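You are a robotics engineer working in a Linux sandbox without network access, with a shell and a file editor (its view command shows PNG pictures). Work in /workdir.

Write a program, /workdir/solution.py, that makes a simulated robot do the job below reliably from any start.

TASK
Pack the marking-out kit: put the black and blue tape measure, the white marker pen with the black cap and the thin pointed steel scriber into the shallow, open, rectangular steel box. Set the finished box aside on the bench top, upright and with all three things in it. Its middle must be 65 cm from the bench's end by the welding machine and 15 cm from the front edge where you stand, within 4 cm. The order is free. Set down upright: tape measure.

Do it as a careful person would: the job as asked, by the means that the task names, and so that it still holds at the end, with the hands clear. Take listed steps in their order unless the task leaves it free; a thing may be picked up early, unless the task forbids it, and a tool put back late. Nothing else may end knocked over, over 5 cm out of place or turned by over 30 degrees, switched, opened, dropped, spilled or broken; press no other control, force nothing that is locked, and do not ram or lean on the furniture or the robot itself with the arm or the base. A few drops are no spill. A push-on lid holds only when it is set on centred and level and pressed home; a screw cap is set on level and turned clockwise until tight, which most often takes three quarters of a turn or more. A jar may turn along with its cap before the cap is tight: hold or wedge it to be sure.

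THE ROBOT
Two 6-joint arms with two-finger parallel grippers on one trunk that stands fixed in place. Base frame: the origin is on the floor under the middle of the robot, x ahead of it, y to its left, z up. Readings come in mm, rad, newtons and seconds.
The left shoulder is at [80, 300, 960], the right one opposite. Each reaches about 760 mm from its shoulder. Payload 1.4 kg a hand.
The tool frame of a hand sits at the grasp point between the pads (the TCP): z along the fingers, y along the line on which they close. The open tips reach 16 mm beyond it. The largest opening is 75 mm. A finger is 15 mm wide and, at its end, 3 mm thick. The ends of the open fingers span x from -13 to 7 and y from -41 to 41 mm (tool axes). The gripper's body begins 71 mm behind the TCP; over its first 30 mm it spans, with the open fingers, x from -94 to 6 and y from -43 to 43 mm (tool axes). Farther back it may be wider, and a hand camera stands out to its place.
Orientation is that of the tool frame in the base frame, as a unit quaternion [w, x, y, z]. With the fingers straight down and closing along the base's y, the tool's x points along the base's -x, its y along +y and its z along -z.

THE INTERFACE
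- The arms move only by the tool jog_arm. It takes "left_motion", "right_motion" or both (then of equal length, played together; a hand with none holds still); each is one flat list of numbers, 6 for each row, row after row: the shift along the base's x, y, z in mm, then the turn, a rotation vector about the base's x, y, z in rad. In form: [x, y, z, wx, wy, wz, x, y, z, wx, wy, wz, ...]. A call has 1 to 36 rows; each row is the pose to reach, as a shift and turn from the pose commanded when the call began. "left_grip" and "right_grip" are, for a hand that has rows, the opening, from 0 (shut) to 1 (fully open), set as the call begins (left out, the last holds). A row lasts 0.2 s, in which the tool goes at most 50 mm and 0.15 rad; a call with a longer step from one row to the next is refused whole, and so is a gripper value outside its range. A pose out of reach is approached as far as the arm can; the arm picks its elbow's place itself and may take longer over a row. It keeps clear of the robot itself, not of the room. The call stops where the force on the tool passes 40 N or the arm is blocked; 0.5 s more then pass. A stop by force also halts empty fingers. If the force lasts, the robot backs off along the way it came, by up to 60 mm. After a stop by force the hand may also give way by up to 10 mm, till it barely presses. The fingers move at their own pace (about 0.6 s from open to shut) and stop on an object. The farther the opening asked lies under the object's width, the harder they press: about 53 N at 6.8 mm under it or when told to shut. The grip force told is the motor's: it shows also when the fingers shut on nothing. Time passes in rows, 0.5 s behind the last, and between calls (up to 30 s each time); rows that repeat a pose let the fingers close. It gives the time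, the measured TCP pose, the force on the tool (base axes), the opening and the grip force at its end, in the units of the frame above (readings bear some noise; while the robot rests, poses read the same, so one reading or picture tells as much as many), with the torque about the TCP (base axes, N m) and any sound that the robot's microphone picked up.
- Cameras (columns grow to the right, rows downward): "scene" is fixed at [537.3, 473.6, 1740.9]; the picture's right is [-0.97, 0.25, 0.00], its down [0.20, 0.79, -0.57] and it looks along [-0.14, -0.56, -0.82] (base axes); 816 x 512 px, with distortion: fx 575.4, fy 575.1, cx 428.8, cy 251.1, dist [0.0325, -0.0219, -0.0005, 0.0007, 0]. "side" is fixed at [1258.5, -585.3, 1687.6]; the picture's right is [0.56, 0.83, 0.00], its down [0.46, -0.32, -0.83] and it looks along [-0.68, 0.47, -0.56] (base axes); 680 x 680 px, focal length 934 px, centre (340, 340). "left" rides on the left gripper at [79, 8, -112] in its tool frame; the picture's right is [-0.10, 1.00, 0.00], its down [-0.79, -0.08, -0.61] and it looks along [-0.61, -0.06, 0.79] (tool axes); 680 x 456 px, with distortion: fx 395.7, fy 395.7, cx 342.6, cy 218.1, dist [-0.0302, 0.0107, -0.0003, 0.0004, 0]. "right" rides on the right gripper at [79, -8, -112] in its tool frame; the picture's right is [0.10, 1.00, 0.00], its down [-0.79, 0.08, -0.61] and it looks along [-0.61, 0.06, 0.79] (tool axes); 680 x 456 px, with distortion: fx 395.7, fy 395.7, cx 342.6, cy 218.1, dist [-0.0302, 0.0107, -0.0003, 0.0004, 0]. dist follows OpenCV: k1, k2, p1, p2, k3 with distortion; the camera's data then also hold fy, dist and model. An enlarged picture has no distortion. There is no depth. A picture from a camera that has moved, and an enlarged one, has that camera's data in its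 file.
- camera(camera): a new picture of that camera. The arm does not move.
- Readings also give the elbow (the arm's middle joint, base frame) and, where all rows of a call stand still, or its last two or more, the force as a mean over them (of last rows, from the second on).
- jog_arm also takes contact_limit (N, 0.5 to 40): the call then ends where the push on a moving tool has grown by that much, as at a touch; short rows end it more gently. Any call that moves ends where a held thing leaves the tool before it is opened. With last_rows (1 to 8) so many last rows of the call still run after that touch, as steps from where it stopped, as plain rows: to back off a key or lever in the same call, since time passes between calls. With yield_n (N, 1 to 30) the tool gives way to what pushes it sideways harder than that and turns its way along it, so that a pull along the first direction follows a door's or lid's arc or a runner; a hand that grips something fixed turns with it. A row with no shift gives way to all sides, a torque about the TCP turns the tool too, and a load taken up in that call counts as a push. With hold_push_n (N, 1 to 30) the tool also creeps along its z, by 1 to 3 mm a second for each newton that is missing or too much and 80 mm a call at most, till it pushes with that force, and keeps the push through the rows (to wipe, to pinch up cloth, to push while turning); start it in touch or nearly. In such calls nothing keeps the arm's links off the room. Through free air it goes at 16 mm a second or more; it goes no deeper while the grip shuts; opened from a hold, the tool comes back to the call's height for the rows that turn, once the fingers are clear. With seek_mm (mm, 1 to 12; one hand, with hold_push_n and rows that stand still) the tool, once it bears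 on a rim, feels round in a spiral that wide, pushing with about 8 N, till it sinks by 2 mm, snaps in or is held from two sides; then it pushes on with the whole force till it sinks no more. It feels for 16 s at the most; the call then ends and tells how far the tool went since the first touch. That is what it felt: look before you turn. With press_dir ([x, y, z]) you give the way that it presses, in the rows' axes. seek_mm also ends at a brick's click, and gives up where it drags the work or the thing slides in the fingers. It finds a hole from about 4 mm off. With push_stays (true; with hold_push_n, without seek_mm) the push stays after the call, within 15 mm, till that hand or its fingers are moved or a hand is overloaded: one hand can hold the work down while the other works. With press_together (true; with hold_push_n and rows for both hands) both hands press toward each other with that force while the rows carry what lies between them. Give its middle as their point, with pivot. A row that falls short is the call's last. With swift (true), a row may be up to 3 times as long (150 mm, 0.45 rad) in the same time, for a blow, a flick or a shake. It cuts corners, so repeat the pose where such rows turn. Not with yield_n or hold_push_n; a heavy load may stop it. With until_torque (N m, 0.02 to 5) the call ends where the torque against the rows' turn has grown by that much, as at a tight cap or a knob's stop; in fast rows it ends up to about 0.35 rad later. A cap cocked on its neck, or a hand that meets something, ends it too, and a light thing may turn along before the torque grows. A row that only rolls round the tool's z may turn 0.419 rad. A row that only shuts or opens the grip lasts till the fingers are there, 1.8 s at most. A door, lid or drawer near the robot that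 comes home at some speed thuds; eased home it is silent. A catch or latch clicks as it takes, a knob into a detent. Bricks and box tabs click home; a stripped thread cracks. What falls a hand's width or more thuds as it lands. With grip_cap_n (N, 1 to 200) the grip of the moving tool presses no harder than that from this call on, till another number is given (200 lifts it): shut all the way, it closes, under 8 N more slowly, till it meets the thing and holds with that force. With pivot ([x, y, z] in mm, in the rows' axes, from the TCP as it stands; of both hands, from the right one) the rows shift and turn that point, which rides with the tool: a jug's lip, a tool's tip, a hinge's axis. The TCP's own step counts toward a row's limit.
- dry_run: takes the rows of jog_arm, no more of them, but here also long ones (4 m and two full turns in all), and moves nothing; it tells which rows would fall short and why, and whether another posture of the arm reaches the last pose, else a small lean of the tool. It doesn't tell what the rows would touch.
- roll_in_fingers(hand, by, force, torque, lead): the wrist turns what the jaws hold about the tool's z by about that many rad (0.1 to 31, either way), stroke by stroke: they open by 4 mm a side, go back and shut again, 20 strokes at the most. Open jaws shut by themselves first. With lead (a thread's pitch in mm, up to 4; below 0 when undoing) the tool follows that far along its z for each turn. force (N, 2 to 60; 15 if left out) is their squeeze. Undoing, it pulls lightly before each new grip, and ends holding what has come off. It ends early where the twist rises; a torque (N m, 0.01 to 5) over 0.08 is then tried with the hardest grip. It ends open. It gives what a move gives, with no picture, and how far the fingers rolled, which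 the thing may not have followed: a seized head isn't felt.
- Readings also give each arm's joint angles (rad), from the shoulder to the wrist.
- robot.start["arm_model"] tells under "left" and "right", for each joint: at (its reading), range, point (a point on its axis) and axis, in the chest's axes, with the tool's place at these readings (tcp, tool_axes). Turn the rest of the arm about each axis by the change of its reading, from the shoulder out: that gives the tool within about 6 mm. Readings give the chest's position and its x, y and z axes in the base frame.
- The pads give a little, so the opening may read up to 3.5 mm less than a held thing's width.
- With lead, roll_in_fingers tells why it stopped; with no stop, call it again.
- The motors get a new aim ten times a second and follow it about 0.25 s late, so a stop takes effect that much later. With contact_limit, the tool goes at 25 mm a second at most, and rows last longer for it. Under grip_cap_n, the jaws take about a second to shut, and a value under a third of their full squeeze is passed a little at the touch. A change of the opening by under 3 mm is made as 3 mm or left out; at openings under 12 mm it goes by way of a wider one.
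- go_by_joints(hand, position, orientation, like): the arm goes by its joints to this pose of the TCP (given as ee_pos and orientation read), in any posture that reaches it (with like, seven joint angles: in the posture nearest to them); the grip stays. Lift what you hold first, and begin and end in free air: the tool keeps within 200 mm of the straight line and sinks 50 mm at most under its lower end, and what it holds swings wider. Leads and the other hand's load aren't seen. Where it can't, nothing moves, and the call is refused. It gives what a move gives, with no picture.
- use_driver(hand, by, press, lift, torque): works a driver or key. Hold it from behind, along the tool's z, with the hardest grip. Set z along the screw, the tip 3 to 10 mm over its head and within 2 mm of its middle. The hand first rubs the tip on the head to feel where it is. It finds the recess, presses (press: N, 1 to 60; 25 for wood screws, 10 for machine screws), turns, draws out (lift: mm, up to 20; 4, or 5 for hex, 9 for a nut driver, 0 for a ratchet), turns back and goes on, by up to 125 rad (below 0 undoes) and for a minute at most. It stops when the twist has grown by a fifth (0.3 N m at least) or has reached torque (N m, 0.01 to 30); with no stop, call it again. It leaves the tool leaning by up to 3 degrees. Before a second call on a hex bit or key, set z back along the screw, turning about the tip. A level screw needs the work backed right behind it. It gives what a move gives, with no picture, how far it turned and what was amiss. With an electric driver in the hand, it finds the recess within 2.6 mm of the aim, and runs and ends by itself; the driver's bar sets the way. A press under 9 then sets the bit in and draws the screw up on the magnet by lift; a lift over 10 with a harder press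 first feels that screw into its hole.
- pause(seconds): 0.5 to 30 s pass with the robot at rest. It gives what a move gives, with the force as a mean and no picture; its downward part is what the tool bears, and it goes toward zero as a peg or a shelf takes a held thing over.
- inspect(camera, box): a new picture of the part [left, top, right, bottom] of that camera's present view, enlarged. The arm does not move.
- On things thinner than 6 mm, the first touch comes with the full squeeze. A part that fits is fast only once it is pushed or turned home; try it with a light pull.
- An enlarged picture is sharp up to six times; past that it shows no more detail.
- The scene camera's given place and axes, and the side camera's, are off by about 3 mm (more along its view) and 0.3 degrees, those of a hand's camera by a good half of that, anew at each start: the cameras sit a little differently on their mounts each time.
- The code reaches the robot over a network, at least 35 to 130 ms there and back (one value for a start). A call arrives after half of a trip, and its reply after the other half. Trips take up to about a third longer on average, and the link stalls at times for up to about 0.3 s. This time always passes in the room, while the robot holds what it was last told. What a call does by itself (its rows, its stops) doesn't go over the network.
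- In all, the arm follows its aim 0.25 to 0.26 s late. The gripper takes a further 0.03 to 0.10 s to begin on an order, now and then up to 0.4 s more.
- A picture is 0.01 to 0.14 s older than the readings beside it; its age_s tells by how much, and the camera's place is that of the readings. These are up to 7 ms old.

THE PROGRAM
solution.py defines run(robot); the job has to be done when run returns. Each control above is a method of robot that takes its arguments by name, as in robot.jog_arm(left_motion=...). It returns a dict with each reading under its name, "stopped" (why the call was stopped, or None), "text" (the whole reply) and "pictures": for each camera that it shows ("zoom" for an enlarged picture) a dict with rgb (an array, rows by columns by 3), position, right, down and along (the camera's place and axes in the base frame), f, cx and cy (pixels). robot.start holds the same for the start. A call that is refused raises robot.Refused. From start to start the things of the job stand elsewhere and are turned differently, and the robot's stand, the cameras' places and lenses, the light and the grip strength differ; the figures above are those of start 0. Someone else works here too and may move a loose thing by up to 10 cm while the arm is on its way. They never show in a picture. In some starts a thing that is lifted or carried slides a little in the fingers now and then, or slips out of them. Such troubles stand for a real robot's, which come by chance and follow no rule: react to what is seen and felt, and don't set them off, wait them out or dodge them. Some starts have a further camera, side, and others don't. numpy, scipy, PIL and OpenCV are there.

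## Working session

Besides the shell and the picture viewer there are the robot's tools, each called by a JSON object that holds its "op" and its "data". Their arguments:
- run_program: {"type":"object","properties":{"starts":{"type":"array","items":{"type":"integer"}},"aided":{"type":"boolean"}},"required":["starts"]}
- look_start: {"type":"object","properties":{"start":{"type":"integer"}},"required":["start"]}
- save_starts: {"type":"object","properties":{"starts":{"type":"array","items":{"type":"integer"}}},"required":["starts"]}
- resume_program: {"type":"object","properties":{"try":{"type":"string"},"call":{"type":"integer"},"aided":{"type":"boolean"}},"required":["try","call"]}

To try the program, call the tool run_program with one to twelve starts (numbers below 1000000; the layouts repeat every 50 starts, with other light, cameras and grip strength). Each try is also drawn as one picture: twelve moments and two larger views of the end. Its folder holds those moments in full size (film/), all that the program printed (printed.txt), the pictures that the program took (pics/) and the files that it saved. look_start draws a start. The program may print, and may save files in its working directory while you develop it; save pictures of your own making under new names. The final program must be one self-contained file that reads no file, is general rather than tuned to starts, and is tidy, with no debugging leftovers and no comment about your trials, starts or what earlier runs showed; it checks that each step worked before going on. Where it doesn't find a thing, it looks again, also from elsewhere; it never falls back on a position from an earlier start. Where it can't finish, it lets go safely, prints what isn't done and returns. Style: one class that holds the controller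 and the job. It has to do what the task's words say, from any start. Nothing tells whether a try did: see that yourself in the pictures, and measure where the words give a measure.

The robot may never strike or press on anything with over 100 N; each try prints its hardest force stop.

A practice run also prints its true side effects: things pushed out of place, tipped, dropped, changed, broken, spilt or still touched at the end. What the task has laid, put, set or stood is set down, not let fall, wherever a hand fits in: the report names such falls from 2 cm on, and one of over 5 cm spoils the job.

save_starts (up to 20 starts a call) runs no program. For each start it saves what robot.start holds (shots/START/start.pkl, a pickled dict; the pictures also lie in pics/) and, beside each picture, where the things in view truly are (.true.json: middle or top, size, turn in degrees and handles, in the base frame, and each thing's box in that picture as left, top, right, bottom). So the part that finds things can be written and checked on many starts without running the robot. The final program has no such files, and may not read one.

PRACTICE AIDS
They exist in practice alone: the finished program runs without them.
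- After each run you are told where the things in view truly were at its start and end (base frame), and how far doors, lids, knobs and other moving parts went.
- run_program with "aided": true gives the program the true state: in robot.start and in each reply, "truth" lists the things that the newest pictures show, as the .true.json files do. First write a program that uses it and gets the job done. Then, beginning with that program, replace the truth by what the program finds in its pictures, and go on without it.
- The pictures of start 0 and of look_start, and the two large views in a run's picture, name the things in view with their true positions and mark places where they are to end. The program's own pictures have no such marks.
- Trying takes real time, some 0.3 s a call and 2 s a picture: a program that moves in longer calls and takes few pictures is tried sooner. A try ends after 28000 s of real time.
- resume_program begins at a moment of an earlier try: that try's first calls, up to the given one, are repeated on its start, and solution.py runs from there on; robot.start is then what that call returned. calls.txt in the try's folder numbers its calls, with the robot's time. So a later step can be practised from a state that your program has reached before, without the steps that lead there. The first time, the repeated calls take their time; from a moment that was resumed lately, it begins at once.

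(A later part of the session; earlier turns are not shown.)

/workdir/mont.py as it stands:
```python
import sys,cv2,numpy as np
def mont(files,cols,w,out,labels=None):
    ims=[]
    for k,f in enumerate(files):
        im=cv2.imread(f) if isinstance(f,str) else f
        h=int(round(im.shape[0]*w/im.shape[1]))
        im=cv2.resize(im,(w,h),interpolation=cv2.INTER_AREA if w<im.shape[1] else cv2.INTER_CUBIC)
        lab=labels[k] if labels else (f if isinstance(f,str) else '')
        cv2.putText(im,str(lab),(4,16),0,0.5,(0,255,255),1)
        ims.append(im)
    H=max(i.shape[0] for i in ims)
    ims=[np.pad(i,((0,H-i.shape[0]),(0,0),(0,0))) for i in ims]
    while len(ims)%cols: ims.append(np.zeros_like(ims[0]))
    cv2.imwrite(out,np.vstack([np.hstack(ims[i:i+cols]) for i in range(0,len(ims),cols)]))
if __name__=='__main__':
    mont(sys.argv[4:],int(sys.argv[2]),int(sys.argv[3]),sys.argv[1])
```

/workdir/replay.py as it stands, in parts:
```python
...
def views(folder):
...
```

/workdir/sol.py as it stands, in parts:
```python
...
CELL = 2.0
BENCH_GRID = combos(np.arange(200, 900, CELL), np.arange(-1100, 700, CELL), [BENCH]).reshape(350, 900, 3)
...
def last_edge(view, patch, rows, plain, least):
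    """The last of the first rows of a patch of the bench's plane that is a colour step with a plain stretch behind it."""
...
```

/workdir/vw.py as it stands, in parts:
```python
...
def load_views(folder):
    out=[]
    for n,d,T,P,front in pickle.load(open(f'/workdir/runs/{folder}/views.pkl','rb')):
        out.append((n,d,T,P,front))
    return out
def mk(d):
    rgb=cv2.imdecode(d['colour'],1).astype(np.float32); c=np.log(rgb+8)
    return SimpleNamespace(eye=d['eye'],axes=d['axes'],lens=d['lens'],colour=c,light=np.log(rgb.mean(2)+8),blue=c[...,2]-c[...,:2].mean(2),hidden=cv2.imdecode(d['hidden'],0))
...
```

View /workdir/v/a.png

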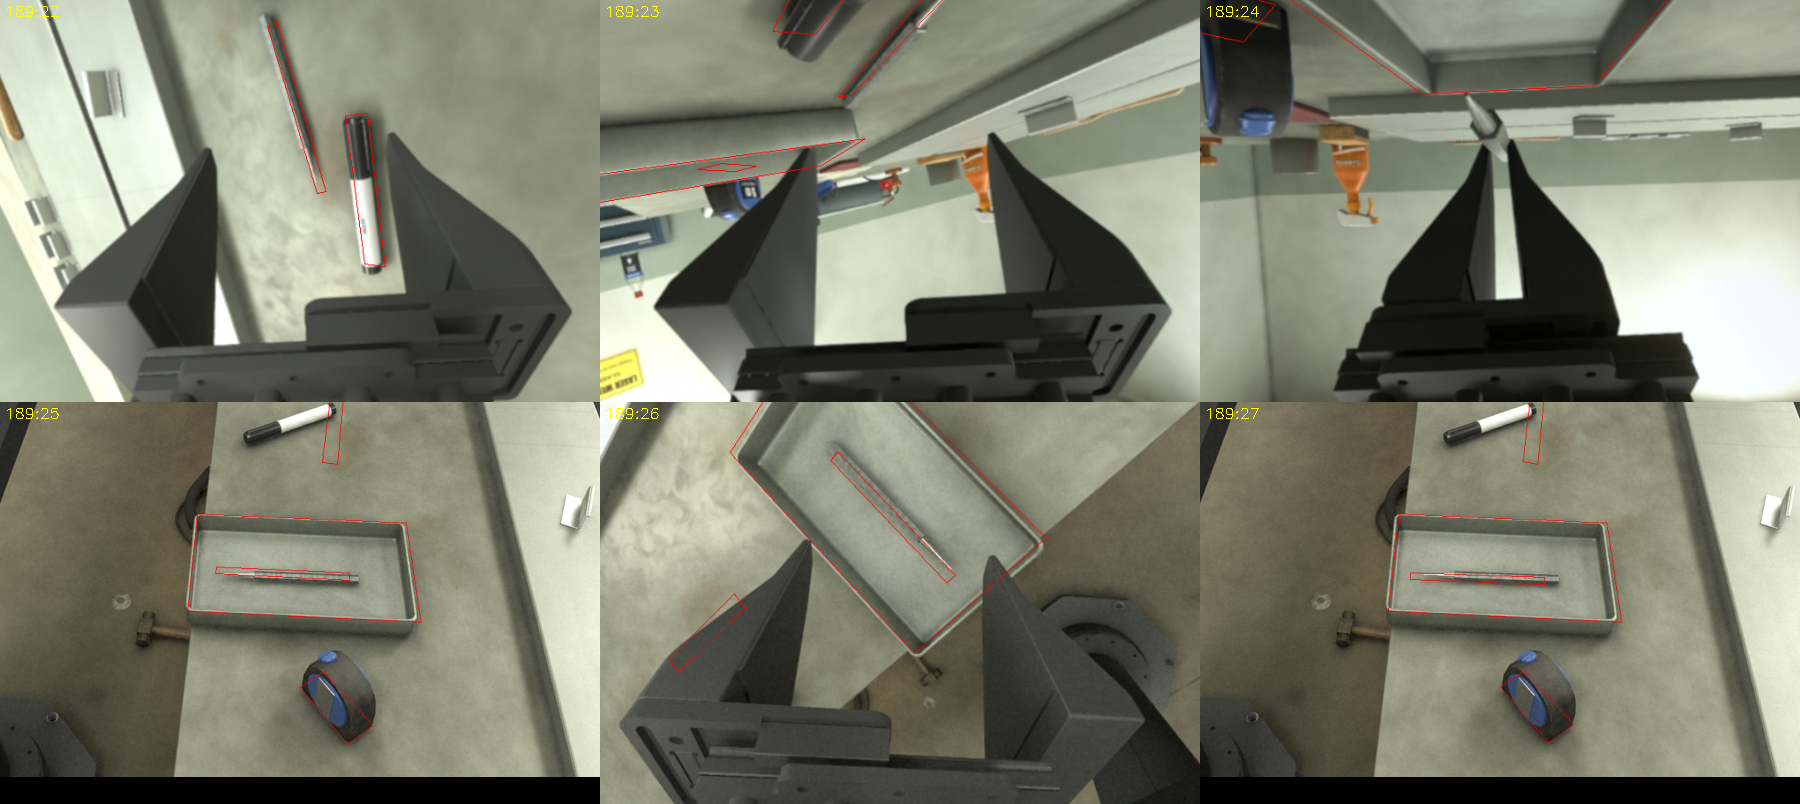

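```bash
cd /workdir; grep -E 'plan scriber' runs/018_start189/log.txt; for s in 209 213 210; do grep -E 'calibrate' runs/019_start$s/log.txt | head -7 | sed -E 's/^ +//'; done; cat > t5.py <<'E'
from vw import *
import glob,re
for p in sorted(glob.glob('runs/01[89]*/views.pkl')):
    f=p.split('/')[1]; V=load_views(f); L=open(f'runs/{f}/log.txt').read(); front=V[11][4]; out=[]
    first=int((front + 10 - BENCH_GRID[0, 0, 0]) / CELL); cal=re.findall(r'calibrate \w+ -> (\w)',L)
    for k in range(9,14):
        if V[k][0]!='hand_view': break
        e=last_edge(mk(V[k][1]), BENCH_GRID[first:first + 100, :420].transpose(1, 0, 2), 280, 200, 50)
        out.append((cal[k-5],None if e is None else round(e[1]+650-V[0][2]['goal'][1]),V[k][1]['eye'].round().astype(int).tolist()))
    print(f,V[0][2]['goal'][1]-650,out,V[0][1]['eye'].round())
E
python3 t5.py
```

```text
   plan scriber 903.00 [666.8, 108.4, 1.6] -> . cost 7.4 left pick 4.3 tilt 50 ahead 10 open 60 put [555.5, -59.3, 3.2]
calibrate left -> True [-0.2, 0.2, -0.2, 0.3, -0.3, 2.8] scene [0.5, -0.4, 1.3, 0.1, 0.0, 0.0]
calibrate left -> True [0.4, 0.1, -0.1, 0.0, -1.4, 3.5] scene [0.2, -1.4, 1.1, 0.1, 0.1, 0.0]
calibrate right -> True [-0.8, 1.1, -0.9, 1.8, -0.1, 3.1] scene [-0.2, 0.2, 1.2, 0.1, 0.1, -0.0]
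calibrate right -> True [-0.7, 1.2, -1.7, 3.5, 0.8, 3.8] scene [-2.0, -3.1, 5.2, -0.1, 0.4, -0.1]
calibrate right -> False [-0.7, 1.2, -1.7, 3.5, 0.8, 3.8] scene [-2.0, -3.1, 5.2, -0.1, 0.4, -0.1]
calibrate right -> False [-0.7, 1.2, -1.7, 3.5, 0.8, 3.8] scene [-2.0, -3.1, 5.2, -0.1, 0.4, -0.1]
calibrate left -> True [0.1, -0.2, -0.1, 0.9, -1.5, 3.7] scene [-2.0, -3.2, 5.2, -0.1, 0.4, -0.2]
calibrate left -> True [0.5, 0.8, -0.8, 1.3, 0.2, -3.4] scene [-0.6, -2.0, -0.0, -0.3, 0.1, -0.2]
calibrate left -> True [0.2, 1.1, -1.0, 1.5, 1.0, -3.7] scene [-0.9, -1.3, 0.3, -0.2, 0.1, -0.1]
calibrate right -> True [-0.6, -0.1, 0.4, -0.6, 2.2, -0.3] scene [-1.7, -2.2, 1.3, -0.2, 0.1, -0.1]
calibrate right -> True [-1.3, -0.1, 0.3, -0.9, 3.5, -0.9] scene [-0.4, 0.2, -1.5, -0.1, 0.1, -0.1]
calibrate right -> False [-1.3, -0.1, 0.3, -0.9, 3.5, -0.9] scene [-0.4, 0.2, -1.5, -0.1, 0.1, -0.1]
calibrate right -> False [-1.3, -0.1, 0.3, -0.9, 3.5, -0.9] scene [-0.4, 0.2, -1.5, -0.1, 0.1, -0.1]
calibrate left -> True [0.4, 1.1, -1.0, 1.8, 1.4, -3.7] scene [-0.2, 0.5, -1.9, -0.1, 0.1, -0.1]
calibrate left -> True [0.1, 0.8, -0.6, 1.5, 0.5, 0.3] scene [0.3, -2.9, 0.4, -0.3, -0.0, -0.2]
calibrate left -> True [-0.4, 1.2, -0.9, 1.9, 1.1, 0.0] scene [0.6, -1.2, -0.3, -0.3, -0.1, -0.1]
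calibrate right -> True [-0.1, 1.1, -1.2, 2.3, -1.4, 1.0] scene [1.2, 1.4, -1.5, -0.2, -0.2, -0.0]
calibrate right -> True [-0.2, 1.2, -2.0, 4.2, 0.1, 1.2] scene [-4.0, -2.9, 1.7, -0.1, 0.3, -0.2]
calibrate right -> False [-0.2, 1.2, -2.0, 4.2, 0.1, 1.2] scene [-4.0, -2.9, 1.7, -0.1, 0.3, -0.2]
calibrate right -> False [-0.2, 1.2, -2.0, 4.2, 0.1, 1.2] scene [-4.0, -2.9, 1.7, -0.1, 0.3, -0.2]
calibrate left -> True [-0.5, 1.0, -1.0, 3.1, 1.3, 0.2] scene [-4.1, -2.9, 1.6, -0.1, 0.3, -0.2]
018_start161 -850.0 [('F', -17, [521, -485, 1187]), ('F', -17, [512, -471, 1192])] [ 949. -145. 1734.]
018_start166 -850.0 [('F', -7, [516, -486, 1188]), ('F', -7, [465, -461, 1182])] [ 971. -543. 1522.]
018_start167 -850.0 [('F', -9, [510, -484, 1190]), ('F', -9, [462, -460, 1182])] [ 750. -647. 1498.]
018_start175 -800.0 [('F', -5, [424, -538, 1180]), ('F', 1, [538, -457, 1174])] [1290.  135. 1556.]
018_start183 -750.0 [('F', -9, [508, -482, 1190]), ('F', -9, [458, -461, 1182])] [ 540. -505. 1731.]
018_start189 -850.0 [('F', -11, [513, -485, 1189]), ('F', -11, [464, -461, 1185])] [ 528. -611. 1621.]
018_start200 -850.0 [('T', -11, [362, -475, 1174]), ('T', -11, [374, -463, 1179])] [ 558.  681. 1522.]
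018_start201 -850.0 [('F', -11, [359, -476, 1180]), ('F', -11, [374, -463, 1174])] [ 881. -530. 1542.]
018_start202 -850.0 [('F', -7, [515, -485, 1190]), ('F', -7, [468, -462, 1179])] [1130.  -23. 1684.]
018_start203 -850.0 [('F', 3, [357, -480, 1179]), ('F', 3, [316, -464, 1166])] [ 941. -363. 1586.]
018_start204 -850.0 [('T', -11, [358, -473, 1181]), ('T', -13, [373, -464, 1174])] [1105.   95. 1607.]
018_start205 -750.0 [('T', -7, [512, -486, 1182]), ('T', -5, [462, -460, 1181])] [1552.  184. 1722.]
019_start175 -800.0 [('F', -1, [423, -538, 1181]), ('F', 5, [562, -466, 1184])] [1290.  135. 1556.]
019_start183 -750.0 [('F', -9, [511, -482, 1186]), ('F', -11, [460, -461, 1185])] [ 540. -505. 1731.]
019_start206 -750.0 [('T', 1, [512, -486, 1190]), ('T', 1, [462, -461, 1180])] [ 692.  607. 1722.]
019_start207 -750.0 [('T', 3, [520, -484, 1193]), ('T', 7, [516, -472, 1187])] [ 722.  616. 1693.]
019_start208 -850.0 [('T', -3, [362, -474, 1180]), ('T', -3, [377, -463, 1176])] [ 994.  330. 1539.]
019_start209 -850.0 [('F', -25, [349, -474, 1181]), ('F', -25, [312, -467, 1162])] [ 790. -532. 1614.]
019_start210 -850.0 [('F', -13, [351, -472, 1179]), ('F', -13, [310, -468, 1166])] [ 223. -597. 1625.]
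019_start211 -850.0 [('T', -7, [517, -486, 1187]), ('T', -7, [468, -463, 1179])] [ 807.  604. 1521.]
019_start212 -850.0 [('F', 5, [423, -483, 1187]), ('F', 3, [380, -461, 1186])] [ 496. -525. 1724.]
019_start213 -750.0 [('F', 9, [359, -475, 1179]), ('F', 9, [376, -462, 1175])] [  72. -477. 1653.]
019_start214 -900.0 [('T', -13, [353, -474, 1180]), ('T', -11, [314, -468, 1164])] [ 853.  394. 1707.]
019_start215 -850.0 [('T', -3, [356, -475, 1179]), ('T', -5, [372, -464, 1175])] [ 856.  278. 1753.]
```

```bash
cd /workdir; ls; wc -l src/*.py; cat build.sh dev.sh; ls runs | tail -30
```

```text
body.py
build.sh
c1.py
c2.py
c3.py
c4.py
cal.pkl
common.py
dev.sh
e.py
e1.py
ed.py
ev.py
ev2.py
ev3.py
g.pkl
g1.py
g17.pkl
g18.pkl
g2.py
g3.py
g4.py
g5.py
g6.py
h1.py
h2.py
h3.py
h4.py
i1.py
i2.py
i3.py
i4.py
i5.py
i6.py
k1.py
k2.py
k3.py
kin.py
lg.sh
m1.py
mont.py
p1.py
p2.py
p3.py
pics
r1.py
replay.py
runs
s1.py
s2.py
s3.py
shots
sm.py
sol.py
solution.py
src
src_bak1
src_bak2
start0
t1.py
t2.py
t3.py
t4.py
t5.py
tab.py
tv.py
tv2.py
v
vt.py
vw.py
  157 src/1_geometry.py
  263 src/2_vision.py
  101 src/3_bench.py
  262 src/4_planning.py
  570 src/5_control.py
   31 src/dev_collect.py
   62 src/dev_log.py
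   15 src/dev_slide.py
   21 src/dev_touch.py
 1482 total
#!/bin/bash
cd /workdir; cat src/[1-9]_*.py > sol.py
#!/bin/bash
cd /workdir; ./build.sh; cat sol.py src/dev_log.py > solution.py; python3 -c "import solution"
017_start170
017_start175
017_start182
017_start183
017_start189
017_start7
018_start161
018_start166
018_start167
018_start175
018_start183
018_start189
018_start200
018_start201
018_start202
018_start203
018_start204
018_start205
019_start175
019_start183
019_start206
019_start207
019_start208
019_start209
019_start210
019_start211
019_start212
019_start213
019_start214
019_start215
```

```bash
cd /workdir; cat src/4_planning.py
```

```text
# ---------------------------------------------------------------- planning

TILTS = np.radians([-30, -15, 0, 10, 20, 28, 35, 41, 46, 50, 53])
PLAY = 11.0  # how much wider than a thing the fingers open to let go of it


def grasp(openings, tips, along=(0,), skew=(0,), lean=(0,), run_ups=(0,)):
    """How a thing may be taken: how wide open (the best first), with the tips how high, where along it,
    how many degrees askew and leaning, and after sliding in along it from how far."""
    return SimpleNamespace(openings=openings, tips=tips, along=along, skew=skew, lean=lean, run_ups=run_ups)


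GRIPS = {"scriber": grasp((42, 60, 26), (0,), (-68, -60, -45, -30, -10, 10, 30), (0, 15, 30, 45), (0, 4)),
         "marker": grasp((64, 75, 52, 34), (1,), (-62, -55, -45, -30, -10, 10, 30, 45, 55, 62), (0, 15, 28, 38, 46), (0, 12)),
         "tape": grasp((75, 52), (28, 38), skew=(0, 12, 24)),
         "fallen tape": grasp((75,), (6,), along=(12,), run_ups=(0, 20, 40)),
         "box": grasp((32, 18), (6,))}


def both_ways(degrees):
    return np.radians(np.unique(np.r_[degrees, np.negative(degrees)]))


def block_of(name, place):
    """A thing as a block: x, y, yaw, half length, half width and the height of its top."""
    return (*place, SIZE[name][0] / 2, SIZE[name][1] / 2, BOX_FLOOR + SIZE[name][2])


def walls_of(place):
    long, wide, high = SIZE["box"][0] / 2, SIZE["box"][1] / 2, BENCH + SIZE["box"][2]
    middles = placed(place[None], np.array([(0, wide - 1, 0), (0, 1 - wide, 0), (long - 1, 0, 0), (1 - long, 0, 0)]))[0]
    return [(x, y, place[2] + k // 2 * np.pi / 2, (long, wide)[k // 2], WALL / 2, high) for k, (x, y, _) in enumerate(middles)]


def widened(blocks, margin):
    return [(*block[:3], block[3] + margin, block[4] + margin, block[5]) for block in blocks]


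def outlines(name, places):
    """Points all over the foot of a thing, out to its outline, for each of the places."""
    return placed(places, combos(*(np.linspace(-size / 2, size / 2, int(size / 22) + 2) for size in SIZE[name][:2]), [BENCH]))


def load_balls(name, place, floor, point, frame):
    """A thing that stands at the place, as balls in the frame of a tool at this pose."""
    radius = min(SIZE[name]) / 2
    grid = combos(*(np.linspace(radius - size / 2, size / 2 - radius, int(size / radius) - 1) for size in SIZE[name]))
    middles = placed(place[None], grid + (floor + SIZE[name][2] / 2) * UP)[0]
    return np.c_[(middles - point) @ frame, np.full(len(grid), 1.2 * radius)]


def gaps(points, radii, blocks):
    """The least distance between each set of balls and the blocks; below zero where they overlap."""
    least = np.full(points.shape[:-2], 999.0)
    for block in blocks:
        x, y = within(block, points)
        beyond = np.stack([np.abs(x) - block[3], np.abs(y) - block[4], points[..., 2] - block[5]], -1)
        distance = length(np.maximum(beyond, 0)) + np.minimum(beyond.max(-1), 0) - radii
        least = np.minimum(least, distance.min(-1))
    return least


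def hand_gaps(hand, points, frames, opening, blocks):
    """How far the hand at these poses is from the blocks and, but for its fingers, from the bench top."""
    balls = hand_balls(hand, opening)
    middles = points[:, None] + balls[:, :3] @ frames.transpose(0, 2, 1)
    above = (middles[..., 2] - balls[:, 3])[:, balls[:, 2] < -30].min(1) - BOX_FLOOR
    return np.minimum(gaps(middles, balls[:, 3], blocks), above + 3)


def tightness(gap, wanted):
    """The cost of having less room than wanted."""
    return np.where(gap < 1.5, np.inf, 4 * np.maximum(1 - gap / wanted, 0) ** 2)


def cramped(name, gap):
    """The cost of setting a thing down this close to something. The tape, which may topple, needs the most room."""
    return 2.2 * tightness(gap - 4, 17.0) if name == "tape" else 1.6 * tightness(gap - 4, 15.0)


def strain(joints):
    """The cost of being near the joints' limits."""
    spare = np.minimum(joints - JOINT_LOW, JOINT_HIGH - joints) / [0.3, 0.3, 0.35, 0.2, 0.2, 0.2]
    return np.where(spare.min(-1) < 0, np.inf, 1.5 * (np.maximum(1 - spare, 0) ** 2).sum(-1))


def stance(spots, tips, headings, tilts, leans, opening):
    """Tool poses with the fingers' ends on either side of the spots and their lowest corner at the height of tips."""
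    frames = aimed(headings, tilts, leans)
    points = spots - 12 * frames[..., 2]
    lowest = points[:, 2] + (frames[:, 2] @ combos((-7, 7), (-opening / 2 - 3, opening / 2 + 3), [16]).T).min(1)
    rising = unit(UP - frames[:, 2:, 1] * frames[..., 1])
    return points + rising * ((tips - lowest) / rising[:, 2])[:, None], frames


def hoisted(hand, joints, height):
    """The posture with the hand raised by turning the shoulder alone, which is always within reach."""
    radius = length((pose_for(hand, joints)[0] - shoulder_of(hand))[..., :2]) - 20
    raised = np.array(joints)
    raised[..., 1] -= np.arcsin(np.minimum(height / radius, 0.7))
    return raised


def raised(hand, joints, height):
    """The posture from which a soft arm, which drifts outward as it sinks, comes down at this one."""
    point, frame = pose_for(hand, joints)
    above = joints_for(hand, point + height * UP - 4 * level(joints[0]), frame)
    return above if np.isfinite(strain(above)) else hoisted(hand, joints, height)


def table(**columns):
    """The options, one to a row, that aren't ruled out, the cheapest first."""
    cost = columns["cost"]
    columns = {key: values if np.ndim(values) else np.full(len(cost), values) for key, values in columns.items()}
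    order = np.argsort(cost)[:np.isfinite(cost).sum()]
    return np.rec.fromarrays([values[order] for values in columns.values()],
                             [(key, float, values.shape[1:]) for key, values in columns.items()])


def checked(hand, offsets, poses, opening, blocks, cost, wanted=10.0, most=2500):
    """Joint angles for the poses, and their cost with that of strain and of tight room added."""
    joints = joints_for(hand, *poses)
    cost = cost + strain(joints - np.minimum(offsets, [9, 9, 0.08, 9, 9, 9]))
    best = np.argsort(cost)[:min(most, np.isfinite(cost).sum())]
    room = np.full(len(cost), np.inf)
    room[best] = tightness(hand_gaps(hand, poses[0][best], poses[1][best], opening, blocks), wanted)
    return joints, cost + room


def pick_options(hand, offsets, name, place, floor, blocks, front):
    """The ways to take a thing. Closing on it askew turns it to the heading of the hand."""
    grip, found = GRIPS[name], []
    along, flip, skew, tilt, lean, run_up, tips = combos(grip.along, (0, np.pi), both_ways(grip.skew), TILTS,
                                                         both_ways(grip.lean), grip.run_ups, grip.tips).T
    spots = np.r_[place[:2], floor + SIZE[name][2] / 2] + along[:, None] * level(place[2])
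    cost = (along / 50) ** 2 + (skew / 0.4) ** 2 + (lean != 0) + 0.6 * (tilt / 0.7) ** 2 + (run_up.max() - run_up) / 10
    cost += (tips - tips.min()) / 3 + 2 * np.clip((front + 15 - spots[:, 0]) / 15, 0, 2)
    cost += np.maximum(np.abs(along) - 0.41 * SIZE[name][0], 0)
    for rank, opening in enumerate(grip.openings):
        points, frames = stance(spots, floor + tips, place[2] + flip + skew, tilt, lean, opening)
        between = points[:, None] + combos((-4, 4), np.linspace(-opening / 2, opening / 2, 14), [13]) @ frames.transpose(0, 2, 1)
        total = cost + np.where(gaps(between, 6.0, blocks) < 0, np.inf, 0)
        joints, total = checked(hand, offsets, (points, frames), opening, [*blocks, block_of(name, place)], total)
        if run_up.any():
            joints, total = checked(hand, offsets, (points - run_up[:, None] * level(place[2]), frames), opening, blocks, total)
        found.append(table(cost=total + 0.2 * rank, joints=joints, opening=opening, run_up=run_up, ahead=along * np.cos(flip),
                           flip=flip, tilt=tilt, tips=tips, width=SIZE[name][1]))
    found = np.sort(np.concatenate(found), order="cost").view(np.recarray)
    return found[np.sort(np.unique(np.c_[found.ahead, found.tilt], axis=0, return_index=True)[1])][:30]


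def righting(picks):
    """The picks of a fallen tape from which a quarter turn stands it up, as they hold it after that turn."""
    picks = picks.copy()
    wanted = picks.tilt - np.cos(picks.flip) * np.pi / 2
    picks.tilt = np.clip(wanted, np.radians(-41), np.radians(53))
    picks.cost += ((wanted - picks.tilt) / 0.1) ** 2
    picks.ahead, picks.flip, picks.tips = 0.0, np.pi / 2, 13.0
    return picks[np.abs(wanted - picks.tilt) < 0.16]


def put_options(hand, offsets, name, picks, spots, floor, blocks):
    """The ways to set a thing, taken as in one of the picks, down at one of the spots (x, y, yaw, cost)."""
    opening = min(picks.width[0] + PLAY, WIDEST)
    pick, spot, lean = combos(np.arange(len(picks)), np.arange(len(spots)), both_ways(GRIPS[name].lean)).T
    held, (x, y, yaw, cost) = picks[pick.astype(int)], spots[spot.astype(int)].T
    middles = np.c_[x, y, np.full(len(x), floor + SIZE[name][2] / 2)] + held.ahead[:, None] * level(yaw + held.flip)
    poses = stance(middles, floor + held.tips, yaw + held.flip, held.tilt, lean, opening)
    joints, cost = checked(hand, offsets, poses, opening, blocks, cost + held.cost + 3 * np.abs(lean))
    return table(cost=cost, joints=joints, pick=pick, place=np.c_[x, y, yaw])


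def free_spots(name, places, blocks, front):
    """Those of the places at which the thing has room and is borne by the bench, with the cost of tight room."""
    feet = outlines(name, places)
    cost = cramped(name, gaps(feet, 0.0, blocks)) + np.where(places[:, 0] < front + 20, np.inf, 0)
    cost += np.clip((front + 10 - feet[..., 0].min(1)) / 25, 0, 2)
    return np.c_[places, cost][np.isfinite(cost)]


def box_spots(name, box, blocks, front):
    """Places for a thing inside the box."""
    yaws = np.radians(np.arange(0, 360, 15 if name == "tape" else 7.5))
    inside = combos(np.arange(-90, 91, 10), np.arange(-45, 46, 7.5), yaws)
    inside = inside[(np.abs(outlines(name, inside)[..., :2]) < np.array(SIZE["box"][:2]) / 2 - 8).all((1, 2))]
    places = placed(box[None], inside * [1, 1, 0])[0] + (inside[:, 2:] + box[2]) * UP
    return free_spots(name, places, blocks, front)


def ease(name, spots, hand, tilts=TILTS):
    """The cost of reaching each of the spots with the one of these tilts that suits it best."""
    spot, tilt = combos(np.arange(len(spots)), tilts).T
    x, y, heading = spots[spot.astype(int), :3].T
    poses = stance(np.c_[x, y, BENCH + 0 * x], BENCH + GRIPS[name].tips[0], heading, tilt, 0.0, 0.0)
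    cost = strain(joints_for(hand, *poses)) + 0.6 * (tilt / 0.7) ** 2
    return cost.reshape(len(spots), len(tilts)).min(1)


def bench_spots(name, near, hand, blocks, front):
    """Roomy places on the bench top, the cheaper the nearer they are and the more ways the hand has to take the thing there."""
    places = combos(np.arange(front + 25, front + 260, 25), np.arange(-480, 481, 40), np.radians(np.arange(0, 360, 20)))
    spots = free_spots(name, places, widened(blocks, 35), front)
    outward = unit(spots[:, :2] - shoulder_of(hand)[:2])
    spots[:, 3] += length(spots[:, :2] - near[:2]) / 300 + length(level(spots[:, 2])[:, :2] - outward)
    for tilt in TILTS[[4, 6, 8]]:
        spots[:, 3] += np.minimum(ease(name, spots, hand, [tilt]), 4)
    return spots


def later_spots(name, spots, hand):
    """The better spots for a thing that this hand is nearer to, with the cost of reaching them added."""
    cost = spots[:, 3] + np.minimum(ease(name, spots, hand), ease(name, spots, OTHER[hand]) + 3)
    return np.c_[spots[:, :3], cost][np.argsort(cost)[:500]]


def crowding(name, spots, later):
    """For each spot of a thing, the least cost of the spots that it leaves for one or two later things (name, spots)."""
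    def clashes(name, spots, other, other_spots):
        feet = outlines(other, other_spots[:, :3])
        return np.array([cramped(other, gaps(feet, 0.0, [block_of(name, spot[:3])]) - 2) for spot in spots])

    left = later[0][1][:, 3] + clashes(name, spots, *later[0])
    if len(later) > 1:
        pairs = later[1][1][:, 3] + clashes(*later[0], *later[1])
        left += np.array([(pairs + row).min(1) for row in clashes(name, spots, *later[1])])
    return np.minimum(left.min(1), 20.0)


def away_from(block, box, front):
    """A point near by to take the box to, so that there is room round the block."""
    targets = box + combos(np.arange(-120, 121, 40), np.arange(-120, 121, 40), [0])
    feet = outlines("box", targets)
    worth = np.minimum(gaps(feet, 0.0, [block]), 80) - length(targets - box) / 10
    worth[(feet[..., 0].min(1) < front - 25) | (feet[..., 0].max(1) > front + FREE_DEPTH - 15)] = -np.inf
    return targets[worth.argmax(), :2]


def shift_options(hand, offsets, box, target, contents, loose, front):
    """The ways to pinch a wall of the box and take it all or part of the way to the target."""
    long, wide = np.array(SIZE["box"][:2]) / 2 - 1
    holds = np.vstack([combos(np.arange(-90, 91, 30), (-wide, wide), (0, np.pi), TILTS),
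                       combos((-long, long), (-36, 0, 36), (-np.pi / 2, np.pi / 2), TILTS)])

    def poses(boxes, holds):
        spots = boxes * [1, 1, 0] + holds[:, :1] * level(boxes[:, 2]) + holds[:, 1:2] * level(boxes[:, 2] + np.pi / 2)
        return stance(spots + BENCH * UP, BENCH + GRIPS["box"].tips[0], boxes[:, 2] + holds[:, 2], holds[:, 3], 0.0, 0.0)

    tries = [checked(hand, offsets, poses(box[None], holds), opening, [*walls_of(box), *contents, *loose],
                     length(holds[:, :2]) / 50 + 0.4 * (holds[:, 3] / 0.7) ** 2, wanted=11.0) for opening in GRIPS["box"].openings]
    costs = np.array([cost for _, cost in tries])
    swing, share = combos(np.radians(np.arange(-75, 76, 15)), (1, 0.7, 0.4)).T
    ways = box + np.linspace(0, 1, 7)[1:, None] * np.c_[share[:, None] * (target - box[:2]), swing][:, None]
    feet = outlines("box", ways.reshape(-1, 3)).reshape(len(ways), -1, 3)
    limit = max(front + FREE_DEPTH - 15, outlines("box", box[None])[..., 0].max())
    rest = (1 - share) * length(target - box[:2]) / 8 + 1.5 * np.abs(swing)
    rest += np.where((feet[..., 0].max(1) > limit) | (gaps(feet, 0.0, loose) < 4), np.inf, 0)

    hold, way = combos(np.flatnonzero(np.isfinite(costs.min(0))), np.arange(len(ways))).astype(int).T
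    route = joints_for(hand, *poses(ways[way].reshape(-1, 3), np.repeat(holds[hold], 6, 0))).reshape(-1, 6, 6)
    return table(cost=costs.min(0)[hold] + rest[way] + strain(route - offsets).max(1), joints=tries[0][0][hold], route=route,
                 opening=np.take(GRIPS["box"].openings, costs.argmin(0)[hold]), place=ways[way, -1])
```

```bash
cd /workdir; sed -n 1,300p src/5_control.py
```

```text
# ---------------------------------------------------------------- the controller and the job

HOVER = 55.0
SLIDE = {"scriber": 0.0, "marker": 0.0, "tape": 26.0, "fallen tape": 10.0}  # allowance for a load that slid down in the fingers
NO_LOAD = np.zeros((0, 4))


class KitPacker:
    """The controller of the two arms and their cameras, and the job done with them."""

    def __init__(self, robot):
        self.robot = robot
        self.readings = dict(robot.start)
        self.scene = view_of(robot.start["pictures"]["scene"])
        self.errors, self.doubt, self.calibrated = np.zeros(18), first_doubt(self.scene), set()
        self.parked = {hand: self.parking(hand) for hand in SIDE}
        self.loads = {hand: NO_LOAD for hand in SIDE}
        self.front = self.goal = self.chart = None
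        self.places = {}
        self.unconfirmed = {}
        self.laid = set()
        self.leeway = 11.0  # how far over the bench, as reckoned, fingers may come to bear and still close
        self.handled = False
        self.done = dict.fromkeys((*ORDER, "box"), False)

    # ------------------------------------------------------------ moving

    def read_pose(self, hand):
        w, x, y, z = self.readings[hand + "_orientation"]
        return np.array(self.readings[hand + "_ee_pos"], float), Rotation.from_quat([x, y, z, w]).as_matrix()

    def offsets(self, hand):
        return self.errors[JOINT_ERRORS[hand]]

    def joints(self, hand):
        """The arm's true joint angles, as far as the bench's grain has shown the readings to be off."""
        return joints_for(hand, *self.read_pose(hand)) + self.offsets(hand)

    def pose(self, hand):
        return pose_for(hand, self.joints(hand))

    def opening(self, hand):
        return self.readings[hand + "_opening"]

    def jog(self, hand, rows, opening=None, **options):
        """Plays the rows. Returns whether they ran to their end."""
        if opening is not None:
            options[hand + "_grip"] = float(np.clip(opening / WIDEST, 0, 1))
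        reply = self.robot.jog_arm(**{hand + "_motion": np.ravel(rows).tolist()}, **options)
        self.readings.update(reply)
        return not reply["stopped"]

    def follow(self, hand, route, speed=40.0, **options):
        """Moves through these joint angles at no more than speed mm a row, easing in and out."""
        corners = np.vstack([self.joints(hand), route]) - self.offsets(hand)
        path = np.vstack([np.linspace(a, b, 60) for a, b in zip(corners, corners[1:])])
        points, frames = pose_for(hand, path)
        swings = Rotation.from_matrix(frames[1:] @ frames[:-1].transpose(0, 2, 1)).magnitude()
        effort = np.r_[0, np.cumsum(np.maximum(length(np.diff(points, axis=0)) / speed, swings / min(0.13, speed / 200)) + 1e-9)]
        count = int(effort[-1]) + 4
        pace = np.minimum(1, np.minimum(np.arange(count) + 1, np.arange(count, 0, -1)) / 3)
        marks = np.r_[0, np.cumsum(pace)] / pace.sum() * effort[-1]
        points, frames = pose_for(hand, np.stack([np.interp(marks, effort, angles) for angles in path.T], -1))
        for first in range(0, count, 36):
            rows = slice(first + 1, first + 37)
            turns = Rotation.from_matrix(frames[rows] @ frames[first].T).as_rotvec()
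            if not self.jog(hand, np.c_[points[rows] - points[first], turns], **options):
                return False
        return True

    def settle(self, hand, route, speed=15.0, slack=2.0):
        """Follows the route, then makes up for what the soft joints fell short of its end. Returns whether it got there."""
        for _ in range(6):
            if not self.follow(hand, route, speed):
                return False
            route, miss = route[-1:], length(self.pose(hand)[0] - pose_for(hand, route[-1])[0])
            there = miss < slack and np.abs(self.joints(hand) - route[0]).max() < 0.01 * slack
            if there or length(self.readings[hand + "_ft_force"]) > 22:
                break
        return miss < slack + 5

    def touch_down(self, hand):
        """Sinks gently till the hand bears on something. Returns the height of the hand then."""
        self.jog(hand, np.zeros((22, 6)), hold_push_n=4, press_dir=[0, 0, -1])
        return self.pose(hand)[0][2]

    def grip(self, hand, opening):
        return self.jog(hand, np.zeros((5, 6)), opening)

    def lift(self, hand, height):
        return self.settle(hand, [hoisted(hand, self.joints(hand), height)], slack=10.0)

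    def travel(self, hand, goal, speed=40.0, opening=None, headroom=35.0):
        """Moves to a posture, with the hand and its load passing over all that lies on the bench."""
        start, blocks = self.joints(hand), self.obstacles()
        lows = np.vstack([(0, 0, 16, 0), self.loads[hand]])
        for height in (0, 15, 30, 50, 80, 120, 170):
            route = [hoisted(hand, start, height), hoisted(hand, goal, height), goal]
            points, frames = pose_for(hand, np.linspace(*route[:2], 25))
            middles = points[:, None] + lows[:, :3] @ frames.transpose(0, 2, 1)
            room = np.minimum(hand_gaps(hand, points, frames, opening or self.opening(hand), blocks), gaps(middles, lows[:, 3], blocks))
            if room.min() > 12 and (middles[..., 2] - lows[:, 3]).min() > BENCH + headroom:
                break
        return self.follow(hand, route, speed, opening=opening)

    def parking(self, hand):
        """A folded posture in which the arm hides little of the bench from the scene camera."""
        spots = pixels(self.scene, combos(np.arange(340, 760, 20), np.arange(-480, 481, 20), [BENCH]))
        postures = [np.array([SIDE[hand] * yaw, -0.3, 1.7, 1.35, 0, 0]) for yaw in (0.6, 0.3, 0.9, 1.2, 0.0)]
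        hidden = [np.nansum(look_up(behind_balls(self.scene, arm_balls(hand, posture, WIDEST), 10).hidden.astype(np.float32), spots))
                  for posture in postures]
        return postures[int(np.argmin(hidden))]

    def park(self, *hands):
        for hand in hands or SIDE:
            if np.abs(self.joints(hand) - self.parked[hand]).max() > 0.25:
                self.travel(hand, self.parked[hand])

    def obstacles(self, *but):
        """The blocks that a hand must keep clear of."""
        blocks = [(self.front + FREE_DEPTH + 300, 0, 0, 300, 1000, BENCH + 45)]
        for name, place in self.places.items():
            if name not in but:
                blocks += walls_of(place) if name == "box" else [block_of(name, place)]
        return blocks

    # ------------------------------------------------------------ looking

    def without_arms(self, view):
        for hand in SIDE:
            balls = [arm_balls(hand, self.joints(hand), self.opening(hand)), in_base(self.loads[hand], *self.pose(hand))]
            view = behind_balls(view, np.vstack(balls), 10)
        return view

    def scene_view(self, near=None, radius=0.0):
        """A new picture of the scene camera, enlarged round a place if one is given and in view."""
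        picture = None
        if near is not None:
            cube = combos((-radius, radius), (-radius, radius), (BENCH, BENCH + 50)) + [near[0], near[1], 0]
            spots, limit = pixels(self.scene, cube), self.scene.light.shape[::-1]
            low, high = np.clip(spots.min(0), 0, limit), np.clip(spots.max(0), 0, limit)
            if (high - low).min() > 40:
                picture = self.robot.inspect(camera="scene", box=[int(v) for v in (*low, *high)])["pictures"]["zoom"]
        view = view_of(picture or self.robot.camera(camera="scene")["pictures"]["scene"])
        return self.without_arms(altered(view, eye=view.eye + self.errors[:3], axes=view.axes @ turn(self.errors[3:6]).T))

    def hand_view(self, hand):
        """A new picture of a hand's camera, put in its true place by the grain of the bench."""
        view = view_of(self.robot.camera(camera=hand)["pictures"][hand])
        point, frame = self.read_pose(hand)
        read = joints_for(hand, point, frame)
        mount, axes = (view.eye - point) @ frame, view.axes @ frame
        balls = np.vstack([hand_balls(hand, self.opening(hand))[:-4], self.loads[hand]])
        view = behind_balls(view, in_base(balls, point, frame), 2.5)

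        def shifted(errors):
            point, frame = pose_for(hand, read + errors[JOINT_ERRORS[hand]])
            return altered(view, eye=point + frame @ mount, axes=axes @ frame.T)

        arm = arm_balls(OTHER[hand], self.joints(OTHER[hand]), self.opening(OTHER[hand]))
        view.hidden = behind_balls(shifted(self.errors), arm, 15).hidden
        if self.calibrate(shifted, 24 if hand in self.calibrated else 56):
            self.calibrated.add(hand)
        return shifted(self.errors)

    def calibrate(self, shifted, widest):
        """Updates the errors so that a hand's view, as shifted by them, agrees with the chart. Returns whether it could."""
        firmness, errors = np.linalg.cholesky(np.linalg.inv(self.doubt + DRIFT)).T, self.errors
        cover = [block_of(name, place) for name, place in self.places.items()]
        for reach in (widest, 14, 8):
            view = behind_blocks(shifted(errors), cover, 6)
            seen, known = grain_matches(view, recast(self.scene, errors, BENCH_GRID), self.chart, self.front, reach)
            if len(seen) < 12:
                return False
            rays, good = (seen - view.eye) @ view.axes.T, agreeing(view.eye, seen, recast(self.scene, errors, known))

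            def misses(errors):
                view = shifted(errors)
                return (on_bench(view.eye, rays @ view.axes) - recast(self.scene, errors, known))[:, :2]

            for limit in (6.0, 4.0):
                if good.sum() < 10:
                    return False
                weight = 1 / np.sqrt(max(36.0, 2.0 * good.sum()))
                fit = least_squares(lambda x: np.r_[weight * misses(x)[good].ravel(), firmness @ (x - self.errors)],
                                    errors, x_scale=[3.0] * 3 + [0.01] * 15)
                errors, good = fit.x, length(misses(fit.x)) < limit
        if good.mean() < 0.5:
            return False
        self.errors, self.doubt = errors, np.linalg.inv(fit.jac.T @ fit.jac)
        return True

    def look_at(self, hand, target, turned=0.0):
        """The hand's view of the target from steeply above, clear of its fingers, with the wrist rolled about so far."""
        options = combos(np.radians(np.arange(-180, 180, 10)), np.radians(np.arange(-30, 51, 5)),
                         np.radians(np.arange(-40, 41, 10)), (260, 310, 360, 430, 520, 640, 800))
        frames = aimed(*options[:, :3].T)
        rays = frames @ unit(np.array([-0.43, 0.0, 0.9]))
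        points = np.r_[target[:2], BENCH] - options[:, 3:] * rays - frames @ np.array([79.0, 0.0, -112.0])
        joints = joints_for(hand, points, frames)
        good = (np.minimum(joints - JOINT_LOW - self.offsets(hand).clip(0), JOINT_HIGH - joints) > 0.1).all(1)
        good &= points[:, 2] > BENCH + 115
        good &= (points[:, 0] > 230) & (np.abs(points[:, 1]) < 580) & (points[:, 1] * SIDE[hand] > -120)
        cost = 3 * rays[:, 2] + np.abs(options[:, 3] - 330) / 300 + 0.25 * (np.abs(joints[:, 4]) + np.abs(joints[:, 5] - turned))
        self.park(OTHER[hand])
        if good.any():
            self.travel(hand, joints[good][cost[good].argmin()], opening=WIDEST)
        return self.hand_view(hand)

    def without_others(self, view, name):
        """The view without what would be mistaken for the thing or hides it."""
        blocks = self.obstacles(*forms_of(name), "scriber", "marker" if name != "scriber" else name)[1:]
        if name in ("marker", "scriber"):
            view = painted_over(view, (self.front - 400, 0, 0, 400, 1200, BENCH))
            blocks.append((self.front - 414, 0, 0, 400, 1200, BENCH))
        return behind_blocks(view, blocks, 2)

    def candidates(self, name, view, middle, radius):
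        """The places at which a thing fits best, as (score, form, place), the best first."""
        view, depths = self.without_others(view, name), (self.front, self.front + FREE_DEPTH)
        found = [(score, form, place) for form in forms_of(name) for score, place in search(view, form, middle, radius, depths)]
        return sorted(found, key=lambda candidate: -candidate[0])

    def form_of(self, name):
        return next((form for form in forms_of(name) if form in self.places), name)

    def as_noted(self, name, place):
        if name not in self.places:
            return False
        along, across = within(self.places[name], place)
        return abs(along) < 20 and abs(across) < 9 and abs(wrap(place[2] - self.places[name][2], np.pi)) * SIZE[name][0] < 20

    def note(self, name, place):
        """Notes where a thing is. The box takes its contents along."""
        if name == "box" and name in self.places:
            before = self.places[name]
            place = np.r_[place[:2], before[2] + wrap(place[2] - before[2], np.pi)]
            for thing in self.contents():
                inside = np.r_[within(before, self.places[thing]), self.places[thing][2] - before[2]]
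                self.places[thing] = placed(place[None], inside[None])[0, 0] + place[2] * UP
        self.places.pop(self.form_of(name), None)
        self.places[name] = place

    def spot(self, name, view, middle, radius):
        """Whether the view shows the thing, in one clear form, within the radius of the middle. If so, its place is noted."""
        found = self.candidates(name, view, middle, radius)
        for score, form, place in found:
            rival = max([other[0] for other in found if other[1] != form], default=0)
            if score > max(SURE[form] - 0.1 * self.as_noted(form, place), rival + 0.05):
                self.note(form, place)
                return True
        return False

    def searches(self, name):
        """Views in which to look for a thing, with the middle and the radius of each search, the most promising first."""
        near = self.places.get(self.form_of(name))
        if near is not None:
            nearer = nearer_hand(near)
            if self.in_box(self.form_of(name)):
                yield self.look_at(nearer, near), near, 70
            self.park()
            yield self.scene_view(near, 110 + SIZE[name][0] / 2), near, 130
            yield self.look_at(nearer, near, 1.2), near, 160
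            yield self.look_at(nearer, near, -1.2), near, 160
            if name in self.laid and self.in_box(name):
                return
        self.park()
        likely = [place for _, _, place in self.candidates(name, self.scene_view(), (self.front + 150, 0), 620)[:3]]
        for place in likely:
            yield self.scene_view(place, 50 + SIZE[name][0] / 2), place, 40
        for place in likely:
            yield self.look_at(nearer_hand(place), place), place, 50
        for depth, turned in ((130, 0.0), (200, -1.2)):
            for y in (0, -160, 160, -320, -480, 320, 480):
                target = (self.front + depth, y)
                yield self.look_at("left" if y > turned else "right", target, turned), target, 170

    def find(self, name):
        return any(self.spot(name, *where) for where in self.searches(name))

    def still_there(self, hand, name):
        """How far a thing lies from its noted place, seen from the waiting hand or else from above; None if it isn't seen there.
        A place that the arm hides is trusted once the thing has been found there anew."""
        place = self.places[name]
        for look in (lambda: self.hand_view(hand), lambda: self.scene_view(place, 30 + SIZE[name][0] / 2)):
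            score, seen = refined(self.without_others(look(), name), name, place)
            if score > SURE[name] - 0.1 and self.as_noted(name, seen):
                return seen - place
        doubted = self.unconfirmed.pop(name, None)
        if doubted is not None and length(doubted[:2] - place[:2]) < 8:
            return np.zeros(3)
        self.unconfirmed[name] = place
        return None

    def in_box(self, name):
        if name == "box" or name not in self.places or "box" not in self.places:
            return False
        x, y = within(self.places["box"], outlines(name, self.places[name][None]))
        return bool(np.abs(x).max() < SIZE["box"][0] / 2 + 6 and np.abs(y).max() < SIZE["box"][1] / 2 + 6)
```

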